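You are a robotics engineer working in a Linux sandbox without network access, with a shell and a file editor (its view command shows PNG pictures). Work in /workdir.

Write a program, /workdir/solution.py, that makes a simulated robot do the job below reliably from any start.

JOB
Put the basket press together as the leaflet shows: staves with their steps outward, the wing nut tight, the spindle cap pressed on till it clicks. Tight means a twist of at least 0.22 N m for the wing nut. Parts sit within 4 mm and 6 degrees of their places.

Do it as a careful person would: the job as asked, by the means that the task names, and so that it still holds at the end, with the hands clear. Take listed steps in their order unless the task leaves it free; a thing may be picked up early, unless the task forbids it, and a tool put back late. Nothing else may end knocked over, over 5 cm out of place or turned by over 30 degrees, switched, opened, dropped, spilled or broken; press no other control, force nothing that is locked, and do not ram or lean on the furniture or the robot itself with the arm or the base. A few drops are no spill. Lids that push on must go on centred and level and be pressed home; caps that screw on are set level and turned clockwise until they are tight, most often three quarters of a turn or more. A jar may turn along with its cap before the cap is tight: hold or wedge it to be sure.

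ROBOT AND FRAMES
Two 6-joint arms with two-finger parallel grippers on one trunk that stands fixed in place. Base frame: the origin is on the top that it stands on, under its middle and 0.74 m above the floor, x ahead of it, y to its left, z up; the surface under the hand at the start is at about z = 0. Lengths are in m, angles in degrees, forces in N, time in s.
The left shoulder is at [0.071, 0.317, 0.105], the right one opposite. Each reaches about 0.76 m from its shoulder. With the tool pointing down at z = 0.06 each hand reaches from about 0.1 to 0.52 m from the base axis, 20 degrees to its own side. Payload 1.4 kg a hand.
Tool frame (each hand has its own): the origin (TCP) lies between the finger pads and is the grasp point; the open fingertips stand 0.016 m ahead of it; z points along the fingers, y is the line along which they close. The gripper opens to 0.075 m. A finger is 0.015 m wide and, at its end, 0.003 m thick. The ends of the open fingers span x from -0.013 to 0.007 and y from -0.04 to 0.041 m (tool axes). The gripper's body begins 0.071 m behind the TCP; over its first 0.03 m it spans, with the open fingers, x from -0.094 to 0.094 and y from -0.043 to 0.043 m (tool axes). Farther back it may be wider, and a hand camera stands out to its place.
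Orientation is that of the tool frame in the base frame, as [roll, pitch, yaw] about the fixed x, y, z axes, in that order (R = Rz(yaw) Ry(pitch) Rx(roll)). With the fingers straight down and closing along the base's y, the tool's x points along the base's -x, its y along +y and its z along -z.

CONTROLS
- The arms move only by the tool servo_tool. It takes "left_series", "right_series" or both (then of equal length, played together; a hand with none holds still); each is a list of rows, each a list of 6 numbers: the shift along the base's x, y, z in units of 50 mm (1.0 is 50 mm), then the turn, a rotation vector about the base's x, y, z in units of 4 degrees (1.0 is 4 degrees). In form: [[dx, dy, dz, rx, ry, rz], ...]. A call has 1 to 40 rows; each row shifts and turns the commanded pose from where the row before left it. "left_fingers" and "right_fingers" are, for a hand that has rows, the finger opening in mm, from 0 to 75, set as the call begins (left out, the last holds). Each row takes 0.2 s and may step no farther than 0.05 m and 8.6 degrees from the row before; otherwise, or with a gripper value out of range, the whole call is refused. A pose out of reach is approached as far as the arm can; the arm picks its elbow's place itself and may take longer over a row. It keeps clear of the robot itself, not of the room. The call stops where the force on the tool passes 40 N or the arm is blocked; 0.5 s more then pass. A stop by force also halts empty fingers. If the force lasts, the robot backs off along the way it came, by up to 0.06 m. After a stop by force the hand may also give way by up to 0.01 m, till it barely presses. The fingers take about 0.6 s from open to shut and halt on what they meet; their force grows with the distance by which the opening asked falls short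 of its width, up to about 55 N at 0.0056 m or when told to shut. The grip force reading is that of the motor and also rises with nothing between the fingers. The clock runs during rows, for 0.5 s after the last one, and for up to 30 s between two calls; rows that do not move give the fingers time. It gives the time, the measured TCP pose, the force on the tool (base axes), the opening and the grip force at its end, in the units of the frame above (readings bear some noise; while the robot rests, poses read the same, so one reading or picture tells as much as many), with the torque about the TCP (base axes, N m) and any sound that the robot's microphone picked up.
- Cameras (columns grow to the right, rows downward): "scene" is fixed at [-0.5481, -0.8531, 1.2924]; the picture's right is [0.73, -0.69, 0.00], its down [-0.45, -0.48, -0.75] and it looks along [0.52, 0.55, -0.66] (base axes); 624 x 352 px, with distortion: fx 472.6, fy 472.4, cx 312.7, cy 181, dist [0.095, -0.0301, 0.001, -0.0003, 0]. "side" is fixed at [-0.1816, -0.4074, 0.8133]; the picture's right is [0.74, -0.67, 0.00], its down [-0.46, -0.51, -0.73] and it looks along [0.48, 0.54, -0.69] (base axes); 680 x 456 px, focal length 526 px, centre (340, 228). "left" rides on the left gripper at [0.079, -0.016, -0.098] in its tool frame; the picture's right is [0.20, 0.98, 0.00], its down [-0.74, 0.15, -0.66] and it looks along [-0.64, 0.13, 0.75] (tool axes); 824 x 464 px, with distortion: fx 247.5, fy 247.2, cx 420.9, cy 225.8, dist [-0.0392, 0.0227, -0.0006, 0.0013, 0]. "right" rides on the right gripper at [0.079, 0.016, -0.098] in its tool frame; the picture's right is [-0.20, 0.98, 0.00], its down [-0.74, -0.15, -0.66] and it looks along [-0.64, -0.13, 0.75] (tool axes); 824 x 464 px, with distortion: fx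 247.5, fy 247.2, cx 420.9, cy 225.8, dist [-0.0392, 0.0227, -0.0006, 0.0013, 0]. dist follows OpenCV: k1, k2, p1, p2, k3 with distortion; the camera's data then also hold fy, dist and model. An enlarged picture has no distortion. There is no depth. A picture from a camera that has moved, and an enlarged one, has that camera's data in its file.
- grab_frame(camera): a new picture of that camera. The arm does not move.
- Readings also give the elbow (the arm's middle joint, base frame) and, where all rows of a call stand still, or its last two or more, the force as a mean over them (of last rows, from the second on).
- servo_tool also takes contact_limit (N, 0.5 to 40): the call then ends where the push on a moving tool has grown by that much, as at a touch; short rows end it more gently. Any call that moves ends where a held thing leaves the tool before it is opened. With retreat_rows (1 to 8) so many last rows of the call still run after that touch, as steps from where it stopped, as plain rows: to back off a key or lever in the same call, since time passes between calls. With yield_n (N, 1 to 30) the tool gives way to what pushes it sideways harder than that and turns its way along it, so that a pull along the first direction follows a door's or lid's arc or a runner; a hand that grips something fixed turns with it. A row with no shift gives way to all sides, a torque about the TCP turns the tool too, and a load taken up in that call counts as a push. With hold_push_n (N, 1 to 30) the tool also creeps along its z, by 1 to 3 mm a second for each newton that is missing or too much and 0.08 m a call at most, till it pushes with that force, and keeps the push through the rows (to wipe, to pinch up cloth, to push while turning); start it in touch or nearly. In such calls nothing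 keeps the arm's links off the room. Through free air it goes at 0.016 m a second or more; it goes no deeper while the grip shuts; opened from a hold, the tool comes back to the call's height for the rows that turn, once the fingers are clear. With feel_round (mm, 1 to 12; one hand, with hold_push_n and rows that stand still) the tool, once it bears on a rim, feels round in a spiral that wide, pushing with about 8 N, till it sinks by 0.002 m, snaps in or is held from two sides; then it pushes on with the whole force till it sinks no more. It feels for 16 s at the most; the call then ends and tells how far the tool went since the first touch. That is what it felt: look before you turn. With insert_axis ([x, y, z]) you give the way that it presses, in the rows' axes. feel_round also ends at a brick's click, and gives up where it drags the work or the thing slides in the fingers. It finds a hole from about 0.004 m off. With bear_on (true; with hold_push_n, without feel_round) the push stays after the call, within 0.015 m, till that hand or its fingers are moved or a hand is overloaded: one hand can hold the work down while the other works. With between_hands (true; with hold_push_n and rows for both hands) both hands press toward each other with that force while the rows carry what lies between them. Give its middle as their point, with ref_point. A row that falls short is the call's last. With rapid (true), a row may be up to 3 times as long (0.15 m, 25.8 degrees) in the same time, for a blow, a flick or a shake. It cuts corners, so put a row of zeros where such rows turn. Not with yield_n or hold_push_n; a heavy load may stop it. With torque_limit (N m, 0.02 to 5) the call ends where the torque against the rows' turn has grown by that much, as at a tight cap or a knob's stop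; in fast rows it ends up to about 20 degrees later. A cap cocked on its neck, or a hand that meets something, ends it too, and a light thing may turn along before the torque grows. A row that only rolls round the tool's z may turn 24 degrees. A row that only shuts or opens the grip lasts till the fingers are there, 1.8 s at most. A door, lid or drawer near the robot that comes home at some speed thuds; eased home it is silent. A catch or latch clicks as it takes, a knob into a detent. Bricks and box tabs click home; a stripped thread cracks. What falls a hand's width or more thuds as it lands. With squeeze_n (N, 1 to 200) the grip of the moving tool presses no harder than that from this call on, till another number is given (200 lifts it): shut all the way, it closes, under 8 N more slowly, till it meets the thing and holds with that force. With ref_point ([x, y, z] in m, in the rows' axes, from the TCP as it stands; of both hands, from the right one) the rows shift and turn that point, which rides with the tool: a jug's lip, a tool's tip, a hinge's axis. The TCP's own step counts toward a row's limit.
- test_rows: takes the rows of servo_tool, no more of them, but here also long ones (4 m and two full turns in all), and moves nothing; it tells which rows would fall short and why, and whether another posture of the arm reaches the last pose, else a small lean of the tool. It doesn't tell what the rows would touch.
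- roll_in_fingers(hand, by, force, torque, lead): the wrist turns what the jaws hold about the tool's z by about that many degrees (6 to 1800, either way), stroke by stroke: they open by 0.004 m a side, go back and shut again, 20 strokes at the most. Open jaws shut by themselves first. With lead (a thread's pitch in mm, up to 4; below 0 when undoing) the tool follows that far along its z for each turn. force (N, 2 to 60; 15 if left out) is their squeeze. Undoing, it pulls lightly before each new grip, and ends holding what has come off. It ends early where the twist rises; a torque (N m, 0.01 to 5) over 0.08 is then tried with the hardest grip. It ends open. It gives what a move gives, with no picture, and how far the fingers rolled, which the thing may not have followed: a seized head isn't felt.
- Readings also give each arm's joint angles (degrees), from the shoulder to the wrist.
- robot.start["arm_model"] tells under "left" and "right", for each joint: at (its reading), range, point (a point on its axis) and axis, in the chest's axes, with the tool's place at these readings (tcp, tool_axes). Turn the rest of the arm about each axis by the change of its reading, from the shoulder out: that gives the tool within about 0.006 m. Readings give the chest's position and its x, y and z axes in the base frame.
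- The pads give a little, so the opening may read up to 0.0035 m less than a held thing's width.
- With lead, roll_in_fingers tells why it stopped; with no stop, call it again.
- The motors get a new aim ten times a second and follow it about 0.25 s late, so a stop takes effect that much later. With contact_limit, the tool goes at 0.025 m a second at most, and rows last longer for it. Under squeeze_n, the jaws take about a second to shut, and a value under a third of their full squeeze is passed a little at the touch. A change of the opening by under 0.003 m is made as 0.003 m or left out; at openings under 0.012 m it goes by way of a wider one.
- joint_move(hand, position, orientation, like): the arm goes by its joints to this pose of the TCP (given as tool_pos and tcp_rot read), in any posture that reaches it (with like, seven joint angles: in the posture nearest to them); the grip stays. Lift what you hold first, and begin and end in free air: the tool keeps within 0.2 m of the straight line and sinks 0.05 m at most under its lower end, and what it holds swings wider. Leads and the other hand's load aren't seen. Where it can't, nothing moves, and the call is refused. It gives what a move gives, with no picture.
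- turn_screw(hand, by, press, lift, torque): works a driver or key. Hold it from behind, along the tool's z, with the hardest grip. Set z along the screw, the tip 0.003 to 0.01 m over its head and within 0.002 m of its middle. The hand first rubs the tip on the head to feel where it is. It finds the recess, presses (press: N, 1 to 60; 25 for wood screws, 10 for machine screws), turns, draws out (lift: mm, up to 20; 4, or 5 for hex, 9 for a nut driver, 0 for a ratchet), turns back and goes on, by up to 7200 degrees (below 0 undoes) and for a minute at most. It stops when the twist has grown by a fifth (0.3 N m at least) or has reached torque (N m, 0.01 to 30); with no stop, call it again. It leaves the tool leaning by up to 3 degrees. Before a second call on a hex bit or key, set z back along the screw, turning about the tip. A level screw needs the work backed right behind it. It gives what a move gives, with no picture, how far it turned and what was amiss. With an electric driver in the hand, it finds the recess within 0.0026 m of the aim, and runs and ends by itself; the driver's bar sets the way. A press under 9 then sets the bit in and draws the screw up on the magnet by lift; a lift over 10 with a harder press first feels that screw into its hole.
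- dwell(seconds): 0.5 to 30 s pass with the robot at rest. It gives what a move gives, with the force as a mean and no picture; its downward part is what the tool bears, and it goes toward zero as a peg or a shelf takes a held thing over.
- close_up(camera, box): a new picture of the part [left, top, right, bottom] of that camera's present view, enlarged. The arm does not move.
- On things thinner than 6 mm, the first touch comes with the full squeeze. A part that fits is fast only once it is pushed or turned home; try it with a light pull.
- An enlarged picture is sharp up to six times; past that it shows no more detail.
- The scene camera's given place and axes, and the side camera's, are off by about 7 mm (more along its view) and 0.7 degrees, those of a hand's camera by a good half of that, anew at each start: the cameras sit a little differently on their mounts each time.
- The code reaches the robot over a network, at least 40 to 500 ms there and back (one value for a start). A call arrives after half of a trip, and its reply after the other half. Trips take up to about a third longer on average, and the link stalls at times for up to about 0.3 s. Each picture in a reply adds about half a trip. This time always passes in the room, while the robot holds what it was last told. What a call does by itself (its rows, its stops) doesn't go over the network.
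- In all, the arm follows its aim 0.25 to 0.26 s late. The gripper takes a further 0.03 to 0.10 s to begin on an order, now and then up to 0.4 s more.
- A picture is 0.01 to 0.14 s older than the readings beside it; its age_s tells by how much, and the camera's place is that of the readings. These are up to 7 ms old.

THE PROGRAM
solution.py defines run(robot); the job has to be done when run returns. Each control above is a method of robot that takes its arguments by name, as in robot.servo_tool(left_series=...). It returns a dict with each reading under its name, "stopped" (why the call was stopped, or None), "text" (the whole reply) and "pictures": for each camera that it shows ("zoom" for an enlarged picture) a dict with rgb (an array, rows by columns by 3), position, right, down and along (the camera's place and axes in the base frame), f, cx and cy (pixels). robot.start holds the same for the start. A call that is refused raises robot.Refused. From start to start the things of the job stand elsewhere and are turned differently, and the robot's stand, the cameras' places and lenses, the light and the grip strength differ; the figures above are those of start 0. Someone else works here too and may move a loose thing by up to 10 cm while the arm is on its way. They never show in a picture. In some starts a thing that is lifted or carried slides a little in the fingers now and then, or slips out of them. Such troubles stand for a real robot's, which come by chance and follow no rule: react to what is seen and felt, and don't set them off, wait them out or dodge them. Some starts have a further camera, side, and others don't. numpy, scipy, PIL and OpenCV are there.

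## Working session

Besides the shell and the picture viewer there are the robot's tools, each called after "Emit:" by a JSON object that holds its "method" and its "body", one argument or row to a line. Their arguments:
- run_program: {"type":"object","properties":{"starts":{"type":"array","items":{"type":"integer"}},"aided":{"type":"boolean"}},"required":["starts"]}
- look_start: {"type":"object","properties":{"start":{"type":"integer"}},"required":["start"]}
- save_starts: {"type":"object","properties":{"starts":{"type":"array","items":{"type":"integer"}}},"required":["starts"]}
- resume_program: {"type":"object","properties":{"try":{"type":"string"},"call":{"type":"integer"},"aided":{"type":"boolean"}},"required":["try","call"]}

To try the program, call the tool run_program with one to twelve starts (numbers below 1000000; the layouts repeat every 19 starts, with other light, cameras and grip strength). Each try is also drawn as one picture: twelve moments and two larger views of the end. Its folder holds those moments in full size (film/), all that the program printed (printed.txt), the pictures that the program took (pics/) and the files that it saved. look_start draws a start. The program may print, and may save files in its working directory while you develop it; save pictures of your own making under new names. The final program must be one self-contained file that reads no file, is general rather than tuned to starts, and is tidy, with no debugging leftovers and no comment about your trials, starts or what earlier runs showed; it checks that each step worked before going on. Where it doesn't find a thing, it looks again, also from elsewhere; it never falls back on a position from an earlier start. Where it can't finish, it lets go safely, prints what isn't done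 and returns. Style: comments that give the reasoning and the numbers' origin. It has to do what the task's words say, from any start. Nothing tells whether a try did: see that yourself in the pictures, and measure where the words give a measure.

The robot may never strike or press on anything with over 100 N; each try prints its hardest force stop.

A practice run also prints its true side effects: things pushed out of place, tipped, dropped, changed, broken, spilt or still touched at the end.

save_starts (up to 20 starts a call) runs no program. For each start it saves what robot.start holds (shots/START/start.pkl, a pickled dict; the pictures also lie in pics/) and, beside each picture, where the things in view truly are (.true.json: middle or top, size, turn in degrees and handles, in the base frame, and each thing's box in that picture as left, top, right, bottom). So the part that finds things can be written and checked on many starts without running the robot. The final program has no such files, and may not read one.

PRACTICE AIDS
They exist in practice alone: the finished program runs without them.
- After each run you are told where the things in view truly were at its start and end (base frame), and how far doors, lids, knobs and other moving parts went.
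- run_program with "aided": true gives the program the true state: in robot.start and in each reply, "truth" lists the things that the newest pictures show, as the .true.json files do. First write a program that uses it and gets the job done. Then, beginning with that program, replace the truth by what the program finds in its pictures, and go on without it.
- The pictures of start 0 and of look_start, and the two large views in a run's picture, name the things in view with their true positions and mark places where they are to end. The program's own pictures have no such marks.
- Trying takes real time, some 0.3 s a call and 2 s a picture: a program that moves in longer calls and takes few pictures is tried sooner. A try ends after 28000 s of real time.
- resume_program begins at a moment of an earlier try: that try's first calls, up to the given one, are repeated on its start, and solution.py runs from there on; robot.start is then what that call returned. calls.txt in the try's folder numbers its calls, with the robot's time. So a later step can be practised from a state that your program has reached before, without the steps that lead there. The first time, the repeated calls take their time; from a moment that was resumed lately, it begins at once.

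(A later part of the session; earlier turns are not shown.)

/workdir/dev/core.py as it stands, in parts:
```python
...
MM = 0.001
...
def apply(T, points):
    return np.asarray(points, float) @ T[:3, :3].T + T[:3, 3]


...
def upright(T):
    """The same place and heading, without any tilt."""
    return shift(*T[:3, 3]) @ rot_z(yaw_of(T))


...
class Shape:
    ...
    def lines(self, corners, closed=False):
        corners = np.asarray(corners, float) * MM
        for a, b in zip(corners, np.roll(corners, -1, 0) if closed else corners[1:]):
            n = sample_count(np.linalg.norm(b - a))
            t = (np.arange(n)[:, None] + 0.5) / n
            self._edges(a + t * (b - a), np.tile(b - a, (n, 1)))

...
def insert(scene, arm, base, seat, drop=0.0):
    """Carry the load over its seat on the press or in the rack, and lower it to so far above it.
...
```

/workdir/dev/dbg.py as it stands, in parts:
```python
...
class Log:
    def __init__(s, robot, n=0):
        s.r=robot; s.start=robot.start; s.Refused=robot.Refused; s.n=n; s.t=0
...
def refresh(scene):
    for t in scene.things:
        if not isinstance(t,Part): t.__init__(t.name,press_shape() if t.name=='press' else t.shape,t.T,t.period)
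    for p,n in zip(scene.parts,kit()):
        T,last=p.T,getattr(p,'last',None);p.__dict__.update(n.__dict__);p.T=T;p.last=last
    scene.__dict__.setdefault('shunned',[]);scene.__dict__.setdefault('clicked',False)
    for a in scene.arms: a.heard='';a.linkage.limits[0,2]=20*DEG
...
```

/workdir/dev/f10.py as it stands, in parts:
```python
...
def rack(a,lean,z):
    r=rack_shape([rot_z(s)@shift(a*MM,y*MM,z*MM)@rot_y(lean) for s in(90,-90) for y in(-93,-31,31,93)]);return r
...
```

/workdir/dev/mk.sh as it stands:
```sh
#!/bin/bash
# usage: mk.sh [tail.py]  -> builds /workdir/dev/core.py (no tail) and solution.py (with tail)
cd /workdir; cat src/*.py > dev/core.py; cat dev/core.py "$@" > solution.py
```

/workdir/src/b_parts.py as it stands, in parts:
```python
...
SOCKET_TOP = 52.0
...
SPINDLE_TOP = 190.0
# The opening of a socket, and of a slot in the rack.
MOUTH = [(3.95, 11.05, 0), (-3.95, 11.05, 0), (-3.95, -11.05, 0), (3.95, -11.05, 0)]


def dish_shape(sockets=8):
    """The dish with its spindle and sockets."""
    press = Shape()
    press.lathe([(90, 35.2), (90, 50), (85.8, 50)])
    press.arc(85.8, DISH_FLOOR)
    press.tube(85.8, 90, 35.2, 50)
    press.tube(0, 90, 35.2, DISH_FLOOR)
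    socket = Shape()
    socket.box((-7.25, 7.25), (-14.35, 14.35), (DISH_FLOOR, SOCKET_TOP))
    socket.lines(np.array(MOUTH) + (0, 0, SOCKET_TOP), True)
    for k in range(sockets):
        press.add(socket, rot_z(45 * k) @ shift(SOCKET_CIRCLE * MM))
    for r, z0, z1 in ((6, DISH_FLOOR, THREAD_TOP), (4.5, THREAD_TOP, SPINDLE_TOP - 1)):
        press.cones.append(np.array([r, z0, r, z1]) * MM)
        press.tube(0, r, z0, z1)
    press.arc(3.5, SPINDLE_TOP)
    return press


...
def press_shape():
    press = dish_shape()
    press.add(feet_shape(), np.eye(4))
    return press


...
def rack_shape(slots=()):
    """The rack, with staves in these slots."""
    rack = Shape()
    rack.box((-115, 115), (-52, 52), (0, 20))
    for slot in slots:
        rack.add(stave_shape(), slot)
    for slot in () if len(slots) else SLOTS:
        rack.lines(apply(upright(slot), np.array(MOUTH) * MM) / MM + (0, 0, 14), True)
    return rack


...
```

View /workdir/pics/m.png

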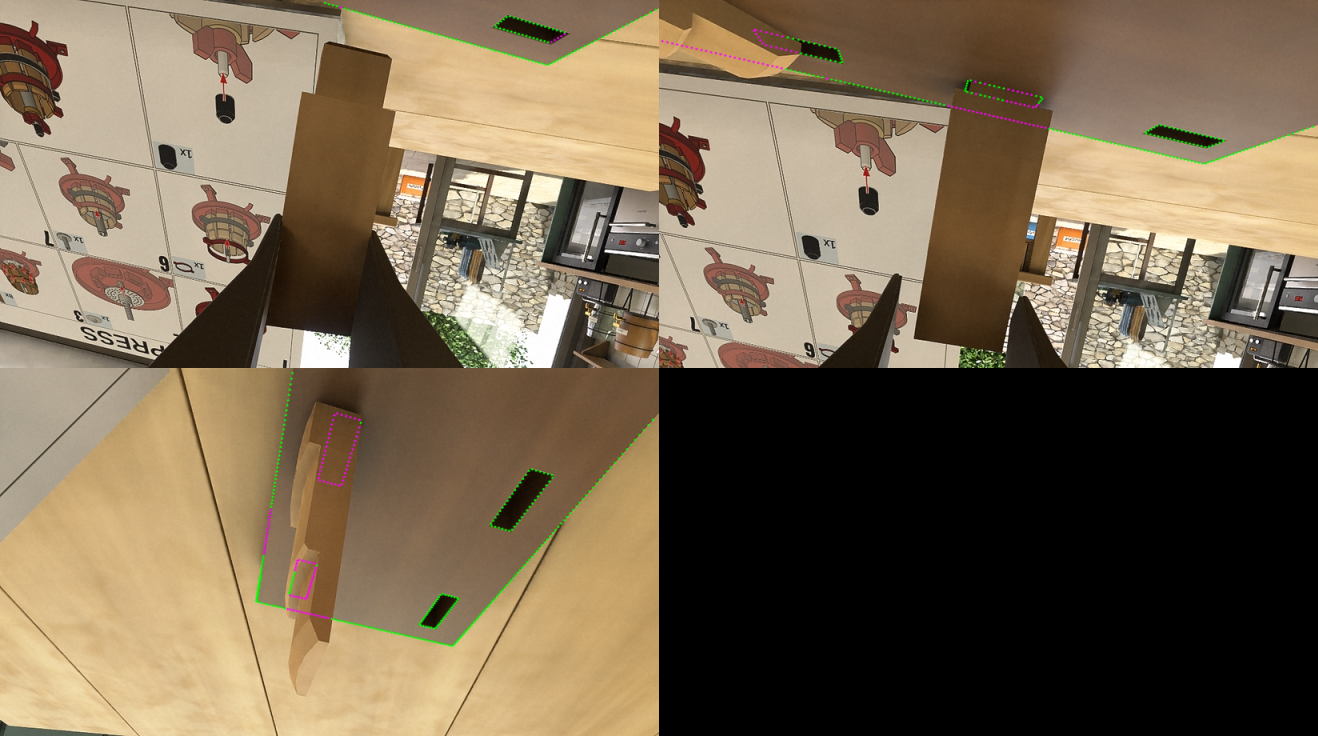

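```bash
cd /workdir; python3 - <<'EOF'
def sub(path, old, new, count=1):
    s=open(path).read()
    assert old in s, (path, old)
    open(path,'w').write(s.replace(old,new,count))
sub('src/b_parts.py','''# The opening of a socket, and of a slot in the rack.
MOUTH = [(3.95, 11.05, 0), (-3.95, 11.05, 0), (-3.95, -11.05, 0), (3.95, -11.05, 0)]
''','''

def rectangle(x, y, z):
    return np.array([(x, y, z), (-x, y, z), (-x, -y, z), (x, -y, z)])
''')
sub('src/b_parts.py',"socket.lines(np.array(MOUTH) + (0, 0, SOCKET_TOP), True)","socket.lines(rectangle(3.95, 11.05, SOCKET_TOP), True)")
sub('src/b_parts.py',"rack.lines(apply(upright(slot), np.array(MOUTH) * MM) / MM + (0, 0, 14), True)","rack.lines(apply(upright(slot), rectangle(4.25, 11.65, 14) * MM) / MM, True)")
sub('dev/dbg.py',"t.__init__(t.name,press_shape() if t.name=='press' else t.shape,t.T,t.period)","t.__init__(t.name,press_shape() if t.name=='press' else rack_shape() if t.name=='rack' else t.shape,t.T,t.period)")
EOF
dev/mk.sh dev/dbg.py; python3 -c "
import sys;sys.path.insert(0,'dev');import core;r=core.rack_shape();print(r.points[:,2].max(),len(r.points))"
```

```text
0.02 1292
```

Emit:
{"method": "run_program", "body": {
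  "starts": [1,2,3,4,5,6,7,8,9,10,12,14],
  "aided": true
}}

```text
start 1: the program ran to its end; ended at 1073 s after 453 calls; force stops 0; side effects: none; picture: runs/032_start1/film.png
truly, at the start (base frame, m): drain plate middle [0.246, -0.188, 0.011], turned -89.0 degrees; beech stave middle [0.335, 0.559, 0.053], turned 84.0 degrees; beech stave middle [0.329, 0.498, 0.053], turned 84.0 degrees; beech stave middle [0.322, 0.436, 0.053], turned 84.0 degrees; beech stave middle [0.316, 0.374, 0.053], turned 84.0 degrees; beech stave middle [0.412, 0.551, 0.053], turned -96.0 degrees; beech stave middle [0.405, 0.49, 0.053], turned -96.0 degrees; beech stave middle [0.399, 0.428, 0.053], turned -96.0 degrees; beech stave middle [0.392, 0.366, 0.053], turned -96.0 degrees; wide hoop middle [0.232, 0.025, 0.007], turned -110.0 degrees; narrow hoop middle [0.416, 0.005, 0.007], turned -111.0 degrees; press plate middle [0.387, -0.268, 0.044], turned -109.0 degrees; thrust collar middle [0.185, 0.211, 0.005], turned -54.0 degrees; wing nut middle [0.196, 0.33, 0.013], turned -121.0 degrees; spindle cap middle [0.132, 0.461, 0.011], turned -59.0 degrees; stave holder middle [0.364, 0.463, 0.01], turned -96.0 degrees
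truly, at the end (base frame, m): drain plate middle [0.35, 0.15, 0.047], turned 73.0 degrees; beech stave middle [0.35, 0.202, 0.084], turned 1.0 degrees; beech stave middle [0.387, 0.187, 0.084], turned -45.0 degrees; beech stave middle [0.402, 0.15, 0.084], turned -90.0 degrees; beech stave middle [0.314, 0.187, 0.084], turned 45.0 degrees; beech stave middle [0.387, 0.114, 0.084], turned -135.0 degrees; beech stave middle [0.35, 0.098, 0.083], turned 180.0 degrees; beech stave middle [0.298, 0.15, 0.084], turned 90.0 degrees; beech stave middle [0.313, 0.113, 0.084], turned 135.0 degrees; wide hoop middle [0.233, 0.028, 0.007], turned -110.0 degrees; narrow hoop middle [0.416, 0.005, 0.007], turned -111.0 degrees; press plate middle [0.387, -0.268, 0.044], turned -109.0 degrees; thrust collar middle [0.185, 0.211, 0.005], turned -54.0 degrees; wing nut middle [0.196, 0.33, 0.013], turned -121.0 degrees; spindle cap middle [0.132, 0.461, 0.011], turned -59.0 degrees; stave holder middle [0.362, 0.463, 0.01], turned -95.0 degrees
                                                                                                                                                                                                                                                                                                                                                                                                                                                                                                                                                                                                                                                                                                                                                                                                                                                                                                                                                                                                                                                                                                                                                                                                                                                                                                                                                                                                       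                                                                                                                                                                                                                                                                                                                                                                                                                                                                                                                                                                                                                                                                                                                                                                      1073s cpu 146 ['397:fingers did not close on the wide hoop: some', '415:fingers did not close on the wide hoop: some', '430:fingers did not close on the wide hoop: some', '445:fingers did not close on the wide hoop: some', '451:and can take the wide hoop to its seat', '453:and can take the wide hoop to its seat', '453:and can take the wide hoop to its seat', '453:and can take the wide hoop to its seat']

start 2: the program ran to its end; ended at 2398 s after 1078 calls; force stops 0; side effects: none; picture: runs/032_start2/film.png
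truly, at the start (base frame, m): drain plate middle [0.245, -0.253, 0.011], turned -66.0 degrees; beech stave middle [0.391, 0.466, 0.053], turned 89.0 degrees; beech stave middle [0.39, 0.404, 0.053], turned 89.0 degrees; beech stave middle [0.388, 0.342, 0.053], turned 89.0 degrees; beech stave middle [0.387, 0.28, 0.053], turned 89.0 degrees; beech stave middle [0.468, 0.464, 0.053], turned -91.0 degrees; beech stave middle [0.466, 0.402, 0.053], turned -91.0 degrees; beech stave middle [0.465, 0.34, 0.053], turned -91.0 degrees; beech stave middle [0.463, 0.278, 0.053], turned -91.0 degrees; wide hoop middle [0.192, -0.017, 0.007], turned -60.0 degrees; narrow hoop middle [0.417, -0.025, 0.007], turned -91.0 degrees; press plate middle [0.428, -0.22, 0.044], turned -115.0 degrees; thrust collar middle [0.221, 0.23, 0.005], turned -115.0 degrees; wing nut middle [0.234, 0.402, 0.013], turned -65.0 degrees; spindle cap middle [0.263, 0.532, 0.011], turned -104.0 degrees; tea light middle [0.41, -0.59, 0.028], turned 114.0 degrees
truly, at the end (base frame, m): drain plate middle [0.35, 0.15, 0.047], turned 95.0 degrees; beech stave middle [0.35, 0.202, 0.084], turned 0.0 degrees; beech stave middle [0.313, 0.187, 0.083], turned 45.0 degrees; beech stave middle [0.387, 0.186, 0.084], turned -45.0 degrees; beech stave middle [0.313, 0.113, 0.083], turned 135.0 degrees; beech stave middle [0.387, 0.114, 0.084], turned -136.0 degrees; beech stave middle [0.298, 0.15, 0.083], turned 90.0 degrees; beech stave middle [0.35, 0.098, 0.083], turned -180.0 degrees; beech stave middle [0.402, 0.15, 0.084], turned -90.0 degrees; wide hoop middle [0.35, 0.15, 0.075], turned -90.0 degrees; narrow hoop middle [0.349, 0.15, 0.111], turned -89.0 degrees; press plate middle [0.351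, 0.15, 0.102], turned -31.0 degrees; thrust collar middle [0.35, 0.15, 0.151], turned 150.0 degrees; wing nut middle [0.35, 0.15, 0.168], turned 130.0 degrees; spindle cap middle [0.35, 0.15, 0.189], turned 104.0 degrees; stave holder middle [0.427, 0.372, 0.01], turned -91.0 degrees
                                                                                                                                                                                                                                                                                                                                                                                                                                                                                                                                                                                                                                                                                                                                                                                                                                                                                                                                                                                                                                                                                                                                                                                                                                                                                                                                                                                                                                                                                                                                                                                                                                                                                                                                                                                                                                                                                                                                                                                                                                                                                                                                                                                                  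                                                                                                                                                                                                                                                                                                                                                                                 2398s cpu 219 []

start 3: the program ran to its end; ended at 1796 s after 693 calls; force stops 0; side effects: none; picture: runs/032_start3/film.png
truly, at the start (base frame, m): drain plate middle [0.21, -0.143, 0.011], turned -97.0 degrees; beech stave middle [0.387, 0.44, 0.053], turned 104.0 degrees; beech stave middle [0.402, 0.38, 0.053], turned 104.0 degrees; beech stave middle [0.417, 0.32, 0.053], turned 104.0 degrees; beech stave middle [0.432, 0.26, 0.053], turned 104.0 degrees; beech stave middle [0.462, 0.459, 0.053], turned -76.0 degrees; beech stave middle [0.477, 0.398, 0.053], turned -76.0 degrees; beech stave middle [0.491, 0.338, 0.053], turned -76.0 degrees; beech stave middle [0.506, 0.278, 0.053], turned -76.0 degrees; wide hoop middle [0.216, 0.024, 0.007], turned -68.0 degrees; narrow hoop middle [0.483, -0.076, 0.007], turned -103.0 degrees; press plate middle [0.422, -0.238, 0.044], turned -100.0 degrees; thrust collar middle [0.236, 0.326, 0.005], turned -106.0 degrees; wing nut middle [0.146, 0.322, 0.013], turned -86.0 degrees; spindle cap middle [0.164, 0.401, 0.011], turned -79.0 degrees; tea light middle [0.41, -0.59, 0.028], turned 114.0 degrees
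truly, at the end (base frame, m): drain plate middle [0.35, 0.15, 0.047], turned -37.0 degrees; beech stave middle [0.35, 0.203, 0.083], turned 0.0 degrees; beech stave middle [0.402, 0.15, 0.084], turned -91.0 degrees; beech stave middle [0.35, 0.099, 0.084], turned 180.0 degrees; beech stave middle [0.386, 0.114, 0.084], turned -135.0 degrees; beech stave middle [0.298, 0.15, 0.084], turned 90.0 degrees; beech stave middle [0.314, 0.114, 0.084], turned 135.0 degrees; beech stave middle [0.313, 0.187, 0.083], turned 45.0 degrees; beech stave middle [0.387, 0.187, 0.083], turned -45.0 degrees; wide hoop middle [0.35, 0.152, 0.075], turned -90.0 degrees; narrow hoop middle [0.35, 0.153, 0.111], turned 91.0 degrees; press plate middle [0.35, 0.15, 0.102], turned -32.0 degrees; thrust collar middle [0.35, 0.15, 0.151], turned -36.0 degrees; wing nut middle [0.146, 0.322, 0.013], turned -86.0 degrees; spindle cap middle [0.164, 0.401, 0.011], turned -79.0 degrees; tea light middle [0.31, -0.59, 0.028], turned 153.0 degrees
                                                                                                                                                                                                                                                                                                                                                                                                                                                                                                                                                                                                                                                                                                                                                                                                                                                                                                                                                                                                                                                                                                                                                                                                                                                                                                                                                                                                                    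                                                                                                                                                                                                                                                                                                                                                                                                                                                                                                                                                                                                                                                                                                                                                                        1796s cpu 190 ['478:narrow hoop does not lift: something holds i', '570:press plate is not where it was', '662:left arm cannot get down to the wing nut', '668:left arm cannot get down to the wing nut', '678:fingers did not close on the wing nut: out o', '691:left arm cannot get down to the wing nut', '693:and can take the wing nut to its seat', '693:and can take the wing nut to its seat']

start 4: the program ran to its end; ended at 2432 s after 1137 calls; force stops 0; side effects: none; picture: runs/032_start4/film.png
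truly, at the start (base frame, m): drain plate middle [0.281, -0.267, 0.011], turned -61.0 degrees; beech stave middle [0.378, 0.505, 0.053], turned 97.0 degrees; beech stave middle [0.385, 0.444, 0.053], turned 97.0 degrees; beech stave middle [0.393, 0.382, 0.053], turned 97.0 degrees; beech stave middle [0.401, 0.321, 0.053], turned 97.0 degrees; beech stave middle [0.454, 0.515, 0.053], turned -83.0 degrees; beech stave middle [0.462, 0.453, 0.053], turned -83.0 degrees; beech stave middle [0.469, 0.392, 0.053], turned -83.0 degrees; beech stave middle [0.476, 0.33, 0.054], turned -83.0 degrees; wide hoop middle [0.217, 0.047, 0.007], turned -74.0 degrees; narrow hoop middle [0.408, -0.018, 0.007], turned -57.0 degrees; press plate middle [0.454, -0.232, 0.044], turned -80.0 degrees; thrust collar middle [0.272, 0.365, 0.005], turned -55.0 degrees; wing nut middle [0.158, 0.354, 0.013], turned -108.0 degrees; spindle cap middle [0.303, 0.432, 0.011], turned -81.0 degrees; tea light middle [0.41, -0.59, 0.028], turned 114.0 degrees
truly, at the end (base frame, m): drain plate middle [0.35, 0.149, 0.047], turned 27.0 degrees; beech stave middle [0.402, 0.15, 0.084], turned -91.0 degrees; beech stave middle [0.313, 0.187, 0.083], turned 45.0 degrees; beech stave middle [0.35, 0.203, 0.083], turned 0.0 degrees; beech stave middle [0.386, 0.114, 0.084], turned -135.0 degrees; beech stave middle [0.314, 0.114, 0.084], turned 135.0 degrees; beech stave middle [0.298, 0.15, 0.084], turned 90.0 degrees; beech stave middle [0.35, 0.099, 0.084], turned 180.0 degrees; beech stave middle [0.387, 0.187, 0.083], turned -45.0 degrees; wide hoop middle [0.35, 0.151, 0.075], turned -90.0 degrees; narrow hoop middle [0.35, 0.153, 0.111], turned -89.0 degrees; press plate middle [0.35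, 0.15, 0.102], turned 4.0 degrees; thrust collar middle [0.351, 0.15, 0.151], turned -60.0 degrees; wing nut middle [0.35, 0.15, 0.168], turned 12.0 degrees; spindle cap middle [0.35, 0.15, 0.189], turned -75.0 degrees; stave holder middle [0.427, 0.418, 0.01], turned -83.0 degrees
                                                                                                                                                                                                                                                                                                                                                                                                                                                                                                                                                                                                                                                                                                                                                                                                                                                                                                                                                                                                                                                                                                                                                                                                                                                                                                                                                                                                                                                                                                                                                                                                                                                                                                                                                                                                                                                                                                                                                                                                                                                                                                                                                                                                    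                                                                                                                                                                                                                                                                                                                                                                               2432s cpu 223 []

start 5: the program ran to its end; ended at 2397 s after 1193 calls; force stops 0; side effects: none; picture: runs/032_start5/film.png
truly, at the start (base frame, m): drain plate middle [0.244, -0.221, 0.011], turned -77.0 degrees; beech stave middle [0.326, 0.456, 0.053], turned 101.0 degrees; beech stave middle [0.338, 0.395, 0.053], turned 101.0 degrees; beech stave middle [0.349, 0.334, 0.053], turned 101.0 degrees; beech stave middle [0.361, 0.273, 0.053], turned 101.0 degrees; beech stave middle [0.402, 0.47, 0.053], turned -79.0 degrees; beech stave middle [0.413, 0.409, 0.053], turned -79.0 degrees; beech stave middle [0.424, 0.348, 0.053], turned -79.0 degrees; beech stave middle [0.436, 0.288, 0.053], turned -79.0 degrees; wide hoop middle [0.162, 0.012, 0.007], turned -104.0 degrees; narrow hoop middle [0.381, -0.057, 0.007], turned -117.0 degrees; press plate middle [0.416, -0.264, 0.044], turned -106.0 degrees; thrust collar middle [0.259, 0.332, 0.005], turned -99.0 degrees; wing nut middle [0.198, 0.398, 0.013], turned -81.0 degrees; spindle cap middle [0.323, 0.539, 0.011], turned -78.0 degrees; tea light middle [0.41, -0.59, 0.028], turned 114.0 degrees
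truly, at the end (base frame, m): drain plate middle [0.35, 0.151, 0.047], turned 76.0 degrees; beech stave middle [0.402, 0.15, 0.084], turned -90.0 degrees; beech stave middle [0.313, 0.187, 0.083], turned 45.0 degrees; beech stave middle [0.314, 0.114, 0.084], turned 135.0 degrees; beech stave middle [0.298, 0.15, 0.084], turned 90.0 degrees; beech stave middle [0.387, 0.114, 0.084], turned -135.0 degrees; beech stave middle [0.35, 0.099, 0.084], turned -180.0 degrees; beech stave middle [0.387, 0.187, 0.083], turned -45.0 degrees; beech stave middle [0.35, 0.203, 0.083], turned 0.0 degrees; wide hoop middle [0.35, 0.151, 0.075], turned -90.0 degrees; narrow hoop middle [0.35, 0.151, 0.111], turned -89.0 degrees; press plate middle [0.35, 0.15, 0.102], turned -13.0 degrees; thrust collar middle [0.35, 0.149, 0.151], turned 115.0 degrees; wing nut middle [0.35, 0.15, 0.168], turned 129.0 degrees; spindle cap middle [0.35, 0.15, 0.189], turned 168.0 degrees; stave holder middle [0.381, 0.372, 0.01], turned -79.0 degrees
                                                                                                                                                                                                                                                                                                                                                                                                                                                                                                                                                                                                                                                                                                                                                                                                                                                                                                                                                                                                                                                                                                                                                                                                                                                                                                                                                                                                                  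                                                                                                                                                                                                                                                                                                                                                                                                                                                                                                                                                                                                                                                                                                                                                                                                         2397s cpu 264 ['165:left arm finds no free way', '450:fingers did not close on the wide hoop: out ', '466:fingers did not close on the wide hoop: out ', '482:fingers did not close on the wide hoop: some', '498:fingers did not close on the wide hoop: out ', '516:fingers did not close on the wide hoop: some', '530:fingers did not close on the wide hoop: out ']

start 6: the program ran to its end; ended at 2277 s after 1115 calls; force stops 0; side effects: none; picture: runs/032_start6/film.png
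truly, at the start (base frame, m): drain plate middle [0.159, -0.215, 0.011], turned -98.0 degrees; beech stave middle [0.416, 0.466, 0.053], turned 82.0 degrees; beech stave middle [0.407, 0.405, 0.053], turned 82.0 degrees; beech stave middle [0.398, 0.343, 0.053], turned 82.0 degrees; beech stave middle [0.39, 0.282, 0.053], turned 82.0 degrees; beech stave middle [0.491, 0.456, 0.053], turned -98.0 degrees; beech stave middle [0.483, 0.394, 0.053], turned -98.0 degrees; beech stave middle [0.474, 0.333, 0.053], turned -98.0 degrees; beech stave middle [0.466, 0.271, 0.053], turned -98.0 degrees; wide hoop middle [0.181, -0.066, 0.007], turned -89.0 degrees; narrow hoop middle [0.395, -0.014, 0.007], turned -82.0 degrees; press plate middle [0.441, -0.225, 0.044], turned -69.0 degrees; thrust collar middle [0.327, 0.378, 0.005], turned -75.0 degrees; wing nut middle [0.19, 0.346, 0.013], turned -117.0 degrees; spindle cap middle [0.185, 0.43, 0.011], turned -53.0 degrees; tea light middle [0.41, -0.59, 0.028], turned 114.0 degrees
truly, at the end (base frame, m): drain plate middle [0.35, 0.15, 0.047], turned 7.0 degrees; beech stave middle [0.35, 0.203, 0.083], turned 0.0 degrees; beech stave middle [0.313, 0.187, 0.083], turned 45.0 degrees; beech stave middle [0.402, 0.15, 0.084], turned -91.0 degrees; beech stave middle [0.387, 0.187, 0.083], turned -45.0 degrees; beech stave middle [0.386, 0.114, 0.084], turned -135.0 degrees; beech stave middle [0.314, 0.114, 0.084], turned 135.0 degrees; beech stave middle [0.35, 0.099, 0.084], turned 180.0 degrees; beech stave middle [0.298, 0.15, 0.084], turned 90.0 degrees; wide hoop middle [0.35, 0.151, 0.075], turned -90.0 degrees; narrow hoop middle [0.35, 0.153, 0.111], turned -89.0 degrees; press plate middle [0.35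, 0.15, 0.102], turned -59.0 degrees; thrust collar middle [0.35, 0.149, 0.151], turned -96.0 degrees; wing nut middle [0.35, 0.15, 0.169], turned 134.0 degrees; spindle cap middle [0.35, 0.15, 0.189], turned 156.0 degrees; tea light middle [0.31, -0.59, 0.028], turned 153.0 degrees
                                                                                                                                                                                                                                                                                                                                                                                                                                                                                                                                                                                                                                                                                                                                                                                                                                                                                                                                                                                                                                                                                                                                                                                                                                                                                                                                                                                                                                                                                                                                                                                                                                                                                                                                                                                                                                                                                                                                                                                                                                                                                                                                                                                                    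                                                                                                                                                                                                                                                      2277s cpu 232 ['118:drain plate is not where it was', '484:narrow hoop slipped in the fingers', '503:narrow hoop slipped in the fingers']

start 7: the program ran to its end; ended at 1673 s after 697 calls; force stops 0; side effects: none; picture: runs/032_start7/film.png
truly, at the start (base frame, m): drain plate middle [0.139, -0.143, 0.011], turned -100.0 degrees; beech stave middle [0.337, 0.455, 0.053], turned 89.0 degrees; beech stave middle [0.337, 0.393, 0.053], turned 89.0 degrees; beech stave middle [0.335, 0.331, 0.053], turned 89.0 degrees; beech stave middle [0.334, 0.269, 0.053], turned 89.0 degrees; beech stave middle [0.415, 0.454, 0.053], turned -91.0 degrees; beech stave middle [0.413, 0.392, 0.053], turned -91.0 degrees; beech stave middle [0.412, 0.33, 0.053], turned -91.0 degrees; beech stave middle [0.411, 0.268, 0.053], turned -91.0 degrees; wide hoop middle [0.24, 0.003, 0.007], turned -94.0 degrees; narrow hoop middle [0.412, -0.01, 0.007], turned -101.0 degrees; press plate middle [0.357, -0.239, 0.044], turned -92.0 degrees; thrust collar middle [0.122, 0.225, 0.005], turned -50.0 degrees; wing nut middle [0.152, 0.293, 0.013], turned -92.0 degrees; spindle cap middle [0.375, 0.528, 0.011], turned -52.0 degrees; tea light middle [0.41, -0.59, 0.028], turned 114.0 degrees
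truly, at the end (base frame, m): drain plate middle [0.35, 0.15, 0.047], turned 98.0 degrees; beech stave middle [0.402, 0.15, 0.083], turned -90.0 degrees; beech stave middle [0.314, 0.186, 0.084], turned 45.0 degrees; beech stave middle [0.35, 0.201, 0.084], turned 0.0 degrees; beech stave middle [0.35, 0.099, 0.084], turned 180.0 degrees; beech stave middle [0.314, 0.114, 0.084], turned 135.0 degrees; beech stave middle [0.387, 0.113, 0.083], turned -135.0 degrees; beech stave middle [0.299, 0.15, 0.084], turned 90.0 degrees; beech stave middle [0.387, 0.186, 0.084], turned -45.0 degrees; wide hoop middle [0.351, 0.15, 0.075], turned -91.0 degrees; narrow hoop middle [0.353, 0.149, 0.111], turned -88.0 degrees; press plate middle [0.35, 0.149, 0.102], turned -53.0 degrees; thrust collar middle [0.35, 0.15, 0.151], turned 43.0 degrees; wing nut middle [0.152, 0.293, 0.013], turned -92.0 degrees; spindle cap middle [0.375, 0.528, 0.011], turned -52.0 degrees; stave holder middle [0.374, 0.362, 0.01], turned -91.0 degrees
                                                                                                                                                                                                                                                                                                                                                                                                                                                                                                                                                                                                                                                                                                                                                                                                                                                                                                                                                                                                                                                                                                                                                                                                                                                                                                                                                                                                                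                                                                                                                                                                                                                                                                                                                                                                                                                                                                                                                                                                                                                                                                                                                                                                          1673s cpu 204 ['416:wide hoop is not where it was', '478:fingers did not close on the narrow hoop: so', '499:fingers did not close on the narrow hoop: so', '521:fingers did not close on the narrow hoop: so', '585:press plate slipped in the fingers', '677:left arm cannot get down to the wing nut', '683:left arm cannot get down to the wing nut', '689:left arm cannot get down to the wing nut']

start 8: the program ran to its end; ended at 2605 s after 1142 calls; force stops 0; side effects: none; picture: runs/032_start8/film.png
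truly, at the start (base frame, m): drain plate middle [0.305, -0.211, 0.011], turned -69.0 degrees; beech stave middle [0.395, 0.56, 0.053], turned 73.0 degrees; beech stave middle [0.377, 0.501, 0.053], turned 73.0 degrees; beech stave middle [0.36, 0.441, 0.053], turned 73.0 degrees; beech stave middle [0.342, 0.382, 0.053], turned 73.0 degrees; beech stave middle [0.468, 0.538, 0.053], turned -107.0 degrees; beech stave middle [0.451, 0.479, 0.053], turned -107.0 degrees; beech stave middle [0.433, 0.42, 0.053], turned -107.0 degrees; beech stave middle [0.415, 0.36, 0.053], turned -107.0 degrees; wide hoop middle [0.227, -0.041, 0.007], turned -92.0 degrees; narrow hoop middle [0.369, -0.064, 0.007], turned -89.0 degrees; press plate middle [0.437, -0.213, 0.044], turned -65.0 degrees; thrust collar middle [0.243, 0.333, 0.005], turned -102.0 degrees; wing nut middle [0.158, 0.275, 0.013], turned -67.0 degrees; spindle cap middle [0.15, 0.492, 0.011], turned -65.0 degrees; stave holder middle [0.405, 0.46, 0.01], turned -107.0 degrees
truly, at the end (base frame, m): drain plate middle [0.349, 0.15, 0.047], turned -40.0 degrees; beech stave middle [0.313, 0.187, 0.083], turned 45.0 degrees; beech stave middle [0.402, 0.15, 0.084], turned -90.0 degrees; beech stave middle [0.35, 0.203, 0.083], turned 0.0 degrees; beech stave middle [0.387, 0.187, 0.083], turned -45.0 degrees; beech stave middle [0.386, 0.114, 0.084], turned -135.0 degrees; beech stave middle [0.35, 0.099, 0.084], turned -180.0 degrees; beech stave middle [0.314, 0.114, 0.084], turned 135.0 degrees; beech stave middle [0.298, 0.15, 0.083], turned 90.0 degrees; wide hoop middle [0.35, 0.151, 0.075], turned -89.0 degrees; narrow hoop middle [0.35, 0.152, 0.111], turned -89.0 degrees; press plate middle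 [0.35, 0.15, 0.102], turned 15.0 degrees; thrust collar middle [0.35, 0.15, 0.151], turned 126.0 degrees; wing nut middle [0.35, 0.15, 0.169], turned 83.0 degrees; spindle cap middle [0.35, 0.15, 0.189], turned 103.0 degrees; stave holder middle [0.404, 0.46, 0.01], turned -107.0 degrees
                                                                                                                                                                                                                                                                                                                                                                                                                                                                                                                                                                                                                                                                                                                                                                                                                                                                                                                                                                                                                                                                                                                                                                                                                                                                                                                                                                                                                                                                                                                                                                                                                                                                                                                                                                                                                                                                                                                                                                                                                                                                                                                                                                                              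                                                                                                                                                                                                                                             2605s cpu 238 ['398:wide hoop is not where it was', '414:fingers did not close on the wide hoop: some', '983:right arm cannot get down to the wing nut']

start 9: the program ran to its end; ended at 1407 s after 591 calls; force stops 0; side effects: none; picture: runs/032_start9/film.png
truly, at the start (base frame, m): drain plate middle [0.356, -0.211, 0.011], turned -92.0 degrees; beech stave middle [0.31, 0.557, 0.053], turned 90.0 degrees; beech stave middle [0.31, 0.495, 0.053], turned 90.0 degrees; beech stave middle [0.31, 0.433, 0.053], turned 90.0 degrees; beech stave middle [0.31, 0.371, 0.053], turned 90.0 degrees; beech stave middle [0.387, 0.557, 0.053], turned -90.0 degrees; beech stave middle [0.387, 0.495, 0.053], turned -90.0 degrees; beech stave middle [0.387, 0.433, 0.053], turned -90.0 degrees; beech stave middle [0.386, 0.371, 0.053], turned -90.0 degrees; wide hoop middle [0.198, 0.02, 0.007], turned -76.0 degrees; narrow hoop middle [0.425, -0.007, 0.007], turned -55.0 degrees; press plate middle [0.511, -0.208, 0.044], turned -86.0 degrees; thrust collar middle [0.198, 0.18, 0.005], turned -94.0 degrees; wing nut middle [0.186, 0.309, 0.013], turned -76.0 degrees; spindle cap middle [0.228, 0.477, 0.011], turned -93.0 degrees; stave holder middle [0.348, 0.464, 0.01], turned -90.0 degrees
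truly, at the end (base frame, m): drain plate middle [0.35, 0.15, 0.047], turned 15.0 degrees; beech stave middle [0.35, 0.203, 0.083], turned 0.0 degrees; beech stave middle [0.313, 0.187, 0.084], turned 45.0 degrees; beech stave middle [0.387, 0.187, 0.083], turned -45.0 degrees; beech stave middle [0.402, 0.15, 0.084], turned -90.0 degrees; beech stave middle [0.387, 0.113, 0.084], turned -135.0 degrees; beech stave middle [0.313, 0.114, 0.084], turned 135.0 degrees; beech stave middle [0.35, 0.098, 0.084], turned 180.0 degrees; beech stave middle [0.298, 0.15, 0.084], turned 90.0 degrees; wide hoop middle [0.35, 0.151, 0.075], turned -90.0 degrees; narrow hoop middle [0.425, -0.007, 0.007], turned -55.0 degrees; press plate middle [0.511, -0.208, 0.044], turned -86.0 degrees; thrust collar middle [0.198, 0.18, 0.005], turned -94.0 degrees; wing nut middle [0.186, 0.309, 0.013], turned -76.0 degrees; spindle cap middle [0.228, 0.477, 0.011], turned -93.0 degrees; stave holder middle [0.347, 0.464, 0.01], turned -90.0 degrees
                                                                                                                                                                                                                                                                                                                                                                                                                                                                                                                                                                                                                                                                                                                                                                                                                                                                                                                                                                                                                                                                                                                                                                                                                                                                                                                                                                                                           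                                                                                                                                                                                                                                                                                                                                                                                                                                                                                                                                                                                                                                                                                                                                                                      1406s cpu 167 ['188:drain plate does not go down to its seat', '216:fingers did not close on the drain plate: so', '587:and can take the narrow hoop to its seat', '591:and can take the narrow hoop to its seat', '591:and can take the narrow hoop to its seat', '591:and can take the narrow hoop to its seat', '591:and can take the narrow hoop to its seat', '591:and can take the narrow hoop to its seat']

start 10: the program ran to its end; ended at 1525 s after 669 calls; force stops 0; side effects: none; picture: runs/032_start10/film.png
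truly, at the start (base frame, m): drain plate middle [0.306, -0.219, 0.011], turned -92.0 degrees; beech stave middle [0.459, 0.47, 0.053], turned 66.0 degrees; beech stave middle [0.434, 0.413, 0.053], turned 66.0 degrees; beech stave middle [0.409, 0.357, 0.053], turned 66.0 degrees; beech stave middle [0.385, 0.299, 0.054], turned 66.0 degrees; beech stave middle [0.529, 0.439, 0.053], turned -114.0 degrees; beech stave middle [0.504, 0.383, 0.053], turned -114.0 degrees; beech stave middle [0.48, 0.326, 0.053], turned -114.0 degrees; beech stave middle [0.455, 0.269, 0.053], turned -114.0 degrees; wide hoop middle [0.208, 0.003, 0.007], turned -120.0 degrees; narrow hoop middle [0.465, -0.067, 0.007], turned -76.0 degrees; press plate middle [0.406, -0.214, 0.044], turned -85.0 degrees; thrust collar middle [0.144, 0.258, 0.005], turned -65.0 degrees; wing nut middle [0.172, 0.373, 0.013], turned -90.0 degrees; spindle cap middle [0.161, 0.469, 0.011], turned -105.0 degrees; tea light middle [0.41, -0.59, 0.028], turned 114.0 degrees
truly, at the end (base frame, m): drain plate middle [0.349, 0.15, 0.047], turned -31.0 degrees; beech stave middle [0.402, 0.15, 0.084], turned -90.0 degrees; beech stave middle [0.313, 0.187, 0.083], turned 45.0 degrees; beech stave middle [0.35, 0.203, 0.083], turned 0.0 degrees; beech stave middle [0.387, 0.187, 0.083], turned -45.0 degrees; beech stave middle [0.386, 0.114, 0.084], turned -135.0 degrees; beech stave middle [0.35, 0.099, 0.084], turned -180.0 degrees; beech stave middle [0.314, 0.114, 0.084], turned 135.0 degrees; beech stave middle [0.298, 0.15, 0.084], turned 90.0 degrees; wide hoop middle [0.349, 0.151, 0.075], turned -90.0 degrees; narrow hoop middle [0.35, 0.152, 0.111], turned -89.0 degrees; press plate middle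 [0.351, 0.15, 0.102], turned -2.0 degrees; thrust collar middle [0.142, 0.253, 0.005], turned -66.0 degrees; wing nut middle [0.172, 0.373, 0.013], turned -90.0 degrees; spindle cap middle [0.161, 0.469, 0.011], turned -105.0 degrees; tea light middle [0.31, -0.59, 0.028], turned 153.0 degrees
                                                                                                                                                                                                                                                                                                                                                                                                                                                                                                                                                                                                                                                                                                                                                                                                                                                                                                                                                                                                                                                                                                                                                                                                                                                                                                                                                                                                                                                                                                                                                                                                                                                                                                                                                                                                                                                                                                                                                                                                                                                                                                                                                     1525s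 cpu 180 ['530:fingers did not close on the thrust collar: ', '544:fingers did not close on the thrust collar: ', '564:fingers did not close on the thrust collar: ', '578:fingers did not close on the thrust collar: ', '600:fingers did not close on the thrust collar: ', '622:fingers did not close on the thrust collar: ', '633:right arm cannot get down to the thrust coll', '639:left arm cannot get down to the thrust colla']

start 12: the program ran to its end; ended at 125 s after 70 calls; force stops 0; side effects: none; picture: runs/032_start12/film.png
truly, at the start (base frame, m): drain plate middle [0.267, -0.242, 0.011], turned -86.0 degrees; beech stave middle [0.438, 0.485, 0.053], turned 64.0 degrees; beech stave middle [0.411, 0.429, 0.053], turned 64.0 degrees; beech stave middle [0.385, 0.373, 0.053], turned 64.0 degrees; beech stave middle [0.358, 0.317, 0.053], turned 64.0 degrees; beech stave middle [0.507, 0.452, 0.053], turned -116.0 degrees; beech stave middle [0.48, 0.396, 0.053], turned -116.0 degrees; beech stave middle [0.454, 0.34, 0.053], turned -116.0 degrees; beech stave middle [0.427, 0.284, 0.053], turned -116.0 degrees; wide hoop middle [0.165, 0.032, 0.007], turned -90.0 degrees; narrow hoop middle [0.427, -0.026, 0.007], turned -109.0 degrees; press plate middle [0.469, -0.23, 0.044], turned -88.0 degrees; thrust collar middle [0.149, 0.192, 0.005], turned -74.0 degrees; wing nut middle [0.211, 0.441, 0.013], turned -97.0 degrees; spindle cap middle [0.246, 0.537, 0.011], turned -81.0 degrees; tea light middle [0.41, -0.59, 0.028], turned 114.0 degrees
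truly, at the end (base frame, m): drain plate middle [0.267, -0.242, 0.011], turned -86.0 degrees; beech stave middle [0.438, 0.485, 0.053], turned 64.0 degrees; beech stave middle [0.411, 0.429, 0.053], turned 64.0 degrees; beech stave middle [0.385, 0.373, 0.053], turned 64.0 degrees; beech stave middle [0.358, 0.317, 0.053], turned 64.0 degrees; beech stave middle [0.507, 0.452, 0.053], turned -116.0 degrees; beech stave middle [0.48, 0.396, 0.053], turned -116.0 degrees; beech stave middle [0.454, 0.34, 0.053], turned -116.0 degrees; beech stave middle [0.427, 0.284, 0.053], turned -116.0 degrees; wide hoop middle [0.165, 0.032, 0.007], turned -90.0 degrees; narrow hoop middle [0.427, -0.026, 0.007], turned -109.0 degrees; press plate middle [0.469, -0.23, 0.044], turned -88.0 degrees; thrust collar middle [0.149, 0.192, 0.005], turned -74.0 degrees; wing nut middle [0.211, 0.441, 0.013], turned -97.0 degrees; spindle cap middle [0.246, 0.537, 0.011], turned -81.0 degrees; stave holder middle [0.433, 0.385, 0.01], turned -116.0 degrees
                                                                                                                                                                                                                                                                                                                                                                                                                                                                                                                                                                                                                                                                                                                                                                                                                                                                                                                                                                                                                                                                                                                                                                                                                                                                                                                                                                                               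                                                                                                                                                                                                                                                                                                                                                                                                                                                                                                                                                                                                                                                                                                                                                                                                                                                                                                                                                                                                                                                                                                                                          125s cpu 44 ['68:left camera does not make out the press']

start 14: the program ran to its end; ended at 3041 s after 1256 calls; force stops 0; side effects: none; picture: runs/032_start14/film.png
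truly, at the start (base frame, m): drain plate middle [0.148, -0.177, 0.011], turned -119.0 degrees; beech stave middle [0.407, 0.564, 0.053], turned 60.0 degrees; beech stave middle [0.377, 0.51, 0.053], turned 60.0 degrees; beech stave middle [0.346, 0.456, 0.053], turned 60.0 degrees; beech stave middle [0.315, 0.402, 0.053], turned 60.0 degrees; beech stave middle [0.474, 0.526, 0.053], turned -120.0 degrees; beech stave middle [0.443, 0.472, 0.053], turned -120.0 degrees; beech stave middle [0.413, 0.418, 0.053], turned -120.0 degrees; beech stave middle [0.382, 0.364, 0.053], turned -120.0 degrees; wide hoop middle [0.153, 0.043, 0.007], turned -88.0 degrees; narrow hoop middle [0.431, -0.006, 0.007], turned -68.0 degrees; press plate middle [0.393, -0.212, 0.044], turned -106.0 degrees; thrust collar middle [0.316, 0.301, 0.005], turned -64.0 degrees; wing nut middle [0.144, 0.324, 0.013], turned -102.0 degrees; spindle cap middle [0.186, 0.512, 0.011], turned -96.0 degrees; stave holder middle [0.395, 0.464, 0.01], turned -120.0 degrees
truly, at the end (base frame, m): drain plate middle [0.35, 0.15, 0.047], turned -40.0 degrees; beech stave middle [0.402, 0.15, 0.083], turned -91.0 degrees; beech stave middle [0.387, 0.187, 0.083], turned -45.0 degrees; beech stave middle [0.35, 0.203, 0.083], turned 0.0 degrees; beech stave middle [0.313, 0.187, 0.083], turned 45.0 degrees; beech stave middle [0.386, 0.114, 0.084], turned -135.0 degrees; beech stave middle [0.314, 0.114, 0.084], turned 135.0 degrees; beech stave middle [0.298, 0.15, 0.084], turned 90.0 degrees; beech stave middle [0.35, 0.099, 0.084], turned -180.0 degrees; wide hoop middle [0.35, 0.151, 0.075], turned -90.0 degrees; narrow hoop middle [0.35, 0.152, 0.111], turned -90.0 degrees; press plate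 middle [0.351, 0.151, 0.102], turned -30.0 degrees; thrust collar middle [0.351, 0.15, 0.151], turned -19.0 degrees; wing nut middle [0.35, 0.15, 0.169], turned -98.0 degrees; spindle cap middle [0.35, 0.15, 0.189], turned 84.0 degrees; stave holder middle [0.393, 0.464, 0.01], turned -119.0 degrees
truly, parts that move: pink glass lantern strap turns from -128 (shut) to 128 (open) degrees: 124.2 at the start, 124.2 to 124.2 on the way, 124.2 at the end
                                                                                                                                                                                                                                                                                                                                                                                                                                                                                                                                                                                                                                                                                                                                                                                                                                                                                                                                                                                                                                                                                                                                                                                                                                                                                                                                                                                                                                                                                                                                                                                                                                                                                                                                                                                                                                                                                                                                                                                                                   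                                                                                                                                                          3041s cpu 311 ['404:fingers did not close on the wide hoop: some', '421:fingers did not close on the wide hoop: some', '509:left arm cannot reach along its path', '510:left arm cannot reach along its path', '511:left arm cannot reach along its path', '725:fingers did not close on the wing nut: out o', '739:fingers did not close on the wing nut: out o', '753:fingers did not close on the wing nut: out o']
```

```bash
cd /workdir; for s in 1 5; do echo == $s; awk '/plan wide hoop/{f=1} f' runs/032_start$s/printed.txt | grep -v "^saved\|  down\|  dab" | cut -c1-260 | head -42; done
```

```text
== 1
[385 914s] plan wide hoop right lean 40 strain 1.3 drop 0 yaws 69 90  cpu 124
  inspect wide hoop 0.7 1126 [0.8  2.35 0.11 0.05 0.06 0.09]
  gripped wide hoop 25.8 [ 1.27  2.75  4.53  0.92 -0.32  0.13]
  [397] TROUBLE the fingers did not close on the wide hoop: something holds it back
Beginning again, since the fingers did not close on the wide hoop: something holds it back
 view 0 left [148.77 231.09 259.72]
  spot wide hoop 0.62 1292 [230.05  23.59   8.02] 70 0 True
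[403 953s] plan wide hoop right lean 40 strain 5.3 drop 0 yaws 70 90  cpu 129
  inspect wide hoop 0.71 1132 [-2.13  2.16 -1.31  0.06  0.03  0.21]
  gripped wide hoop 26.0 [ 1.59  2.16  5.12  0.82 -0.29  0.33]
  [415] TROUBLE the fingers did not close on the wide hoop: something holds it back
Beginning again, since the fingers did not close on the wide hoop: something holds it back
 view 0 right [ 94.12 -74.   257.05]
  spot wide hoop 0.63 1296 [227.07  27.26   6.98] 70 0 True
[421 996s] plan wide hoop right lean 40 strain 9.3 drop 0 yaws 70 90  cpu 134
  inspect wide hoop 0.68 1122 [ 1.62 -1.38 -0.12 -0.01 -0.05 -0.05]
  gripped wide hoop 26.0 [ 0.17  1.46  4.36  0.81 -0.32  0.18]
  [430] TROUBLE the fingers did not close on the wide hoop: something holds it back
Beginning again, since the fingers did not close on the wide hoop: something holds it back
 view 0 right [ 86.45 -82.72 257.96]
  spot wide hoop 0.63 1296 [226.43  26.41   5.57] 70 0 True
[436 1030s] plan wide hoop right lean 40 strain 13.4 drop 0 yaws 70 90  cpu 140
  inspect wide hoop 0.68 1116 [ 3.26 -1.54  0.94 -0.04 -0.06 -0.5 ]
  gripped wide hoop 25.8 [ 0.63  2.2   5.3   1.04 -0.02  0.39]
  [445] TROUBLE the fingers did not close on the wide hoop: something holds it back
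Beginning again, since the fingers did not close on the wide hoop: something holds it back
 view 0 right [ 179.31 -201.73  258.81]
  spot wide hoop 0.67 1293 [226.61  28.12   6.33] 70 0 True
  [451] TROUBLE no hand can take the wide hoop to its seat
Beginning again, since no hand can take the wide hoop to its seat
  [453] TROUBLE no hand can take the wide hoop to its seat
Beginning again, since no hand can take the wide hoop to its seat
  [453] TROUBLE no hand can take the wide hoop to its seat
Beginning again, since no hand can take the wide hoop to its seat
  [453] TROUBLE no hand can take the wide hoop to its seat
Beginning again, since no hand can take the wide hoop to its seat
  [453] TROUBLE no hand can take the wide hoop to its seat
Beginning again, since no hand can take the wide hoop to its seat
  [453] TROUBLE no hand can take the wide hoop to its seat
Beginning again, since no hand can take the wide hoop to its seat
  [453] TROUBLE no hand can take the wide hoop to its seat
Beginning again, since no hand can take the wide hoop to its seat
== 5
[439 955s] plan wide hoop right lean 40 strain 1.3 drop 0 yaws 76 89  cpu 150
  inspect wide hoop 0.62 1098 [-0.97 -0.35  1.78  0.04  0.22  0.12]
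  [448] text: right hand out of reach, approached as far as the arm can: row 4 (row 4: the arm would meet the robot's body; short by 0.009 m and 1.0 degrees)
  gripped wide hoop 26.2 [-0.09  2.16 26.75 -0.07  0.06  0.01]
  [450] text: right hand out of reach, approached as far as the arm can: row 1 (row 1: the arm would meet the robot's body; short by 0.027 m and 0.0 degrees)
  [450] TROUBLE the fingers did not close on the wide hoop: out of reach
Beginning again, since the fingers did not close on the wide hoop: out of reach
 view 0 left [  38.78 -100.2   304.6 ]
  spot wide hoop 0.64 1304 [161.32   7.63   6.7 ] 76 0 True
[456 984s] plan wide hoop right lean 40 strain 5.2 drop 0 yaws 76 89  cpu 155
  inspect wide hoop 0.61 1116 [-1.15  1.42 -0.21  0.08  0.24  0.41]
  [464] text: right hand out of reach, approached as far as the arm can: row 4 (row 4: the arm would meet the robot's body; short by 0.009 m and 1.0 degrees)
  gripped wide hoop 26.2 [ 0.3   1.01 26.92 -0.24  0.19 -0.27]
  [466] text: right hand out of reach, approached as far as the arm can: row 1 (row 1: the arm would meet the robot's body; short by 0.027 m and 0.0 degrees)
  [466] TROUBLE the fingers did not close on the wide hoop: out of reach
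Beginning again, since the fingers did not close on the wide hoop: out of reach
 view 0 left [209.66 -68.69 316.7 ]
  spot wide hoop 0.6 1263 [160.29   7.56   6.98] 75 0 True
[472 1014s] plan wide hoop left lean 35 strain 6.0 drop 0 yaws -105 -90 STAGE [ 210. -120.    0.] tilt 0 cpu 160
  inspect wide hoop 0.65 1084 [ 0.87 -0.24  0.28 -0.19  0.01  0.68]
  gripped wide hoop 26.2 [ 2.27 -4.57  6.12 -1.22 -0.31 -0.1 ]
  [482] TROUBLE the fingers did not close on the wide hoop: something holds it back
Beginning again, since the fingers did not close on the wide hoop: something holds it back
 view 0 left [ 68.63 156.38 264.41]
  spot wide hoop 0.65 1294 [160.39   5.85   6.86] -104 0 True
[488 1052s] plan wide hoop right lean 40 strain 9.2 drop 0 yaws 76 89  cpu 166
  inspect wide hoop 0.6 1132 [ 0.37  1.43 -0.4   0.1   0.19  0.16]
  [496] text: right hand out of reach, approached as far as the arm can: row 4 (row 4: the arm would meet the robot's body; short by 0.009 m and 1.0 degrees)
  gripped wide hoop 26.2 [-0.28  1.7  27.06 -0.15  0.16 -0.17]
  [498] text: right hand out of reach, approached as far as the arm can: row 1 (row 1: the arm would meet the robot's body; short by 0.027 m and 0.0 degrees)
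  [498] TROUBLE the fingers did not close on the wide hoop: out of reach
Beginning again, since the fingers did not close on the wide hoop: out of reach
 view 0 right [164.6  -81.84 332.38]
  spot wide hoop 0.57 1256 [160.3    8.72   5.93] 76 0 True
[504 1082s] plan wide hoop left lean 35 strain 10.0 drop 0 yaws -104 -90 STAGE [ 210. -120.    0.] tilt 0 cpu 171
  inspect wide hoop 0.66 1071 [ 0.56 -3.13  1.18 -0.24  0.04  0.06]
  gripped wide hoop 26.2 [ 1.37 -3.81  5.27 -1.11  0.01 -0.22]
  [516] TROUBLE the fingers did not close on the wide hoop: something holds it back
Beginning again, since the fingers did not close on the wide hoop: something holds it back
 view 0 right [ 65.63  99.22 334.45]
  spot wide hoop 0.58 1276 [160.49   4.21   5.71] 76 0 True
[522 1125s] plan wide hoop right lean 40 strain 13.2 drop 0 yaws 76 89  cpu 177
```

```bash
cd /workdir; cut -c1-200 runs/032_start12/printed.txt | head; ls runs/032_start12; grep -h "text:" runs/032_start*/printed.txt | sed 's/.*text: //' | sed 's/[-0-9.]\+/N/g' | cut -c1-230 | sort | uniq -c | sort -rn | head -30
```

```text
  [68] TROUBLE the left camera does not make out the press
Stopping, since the left camera does not make out the press. Not done: fitting the drain plate, fitting the staves, fitting the wide hoop, fitting the narrow hoop, fitting the press plate, fitting the
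                                                                                                                                                                                                        
calls.txt
film
film.png
pics
printed.txt
solution.py
v0016_001.jpg
v0016_002.jpg
v0017_003.jpg
v0017_004.jpg
v0020_005.jpg
v0020_006.jpg
v0023_007.jpg
v0023_008.jpg
v0026_009.jpg
v0026_010.jpg
v0029_011.jpg
v0029_012.jpg
v0032_013.jpg
v0032_014.jpg
v0035_015.jpg
v0035_016.jpg
v0038_017.jpg
v0038_018.jpg
v0041_019.jpg
v0041_020.jpg
v0044_021.jpg
v0044_022.jpg
v0047_023.jpg
v0047_024.jpg
v0050_025.jpg
v0050_026.jpg
v0053_027.jpg
v0053_028.jpg
v0056_029.jpg
v0056_030.jpg
v0059_031.jpg
v0059_032.jpg
v0062_033.jpg
v0065_034.jpg
v0068_035.jpg
     10 left hand out of reach, approached as far as the arm can: row N (row N: the arm would meet the robot's body; short by N m and N degrees)
      8 right hand out of reach, approached as far as the arm can: row N (row N: the arm would meet the robot's body; short by N m and N degrees)
      6 the left forearm leant on something, up to N N
      6 heard: snap
      1 heard: thud
```

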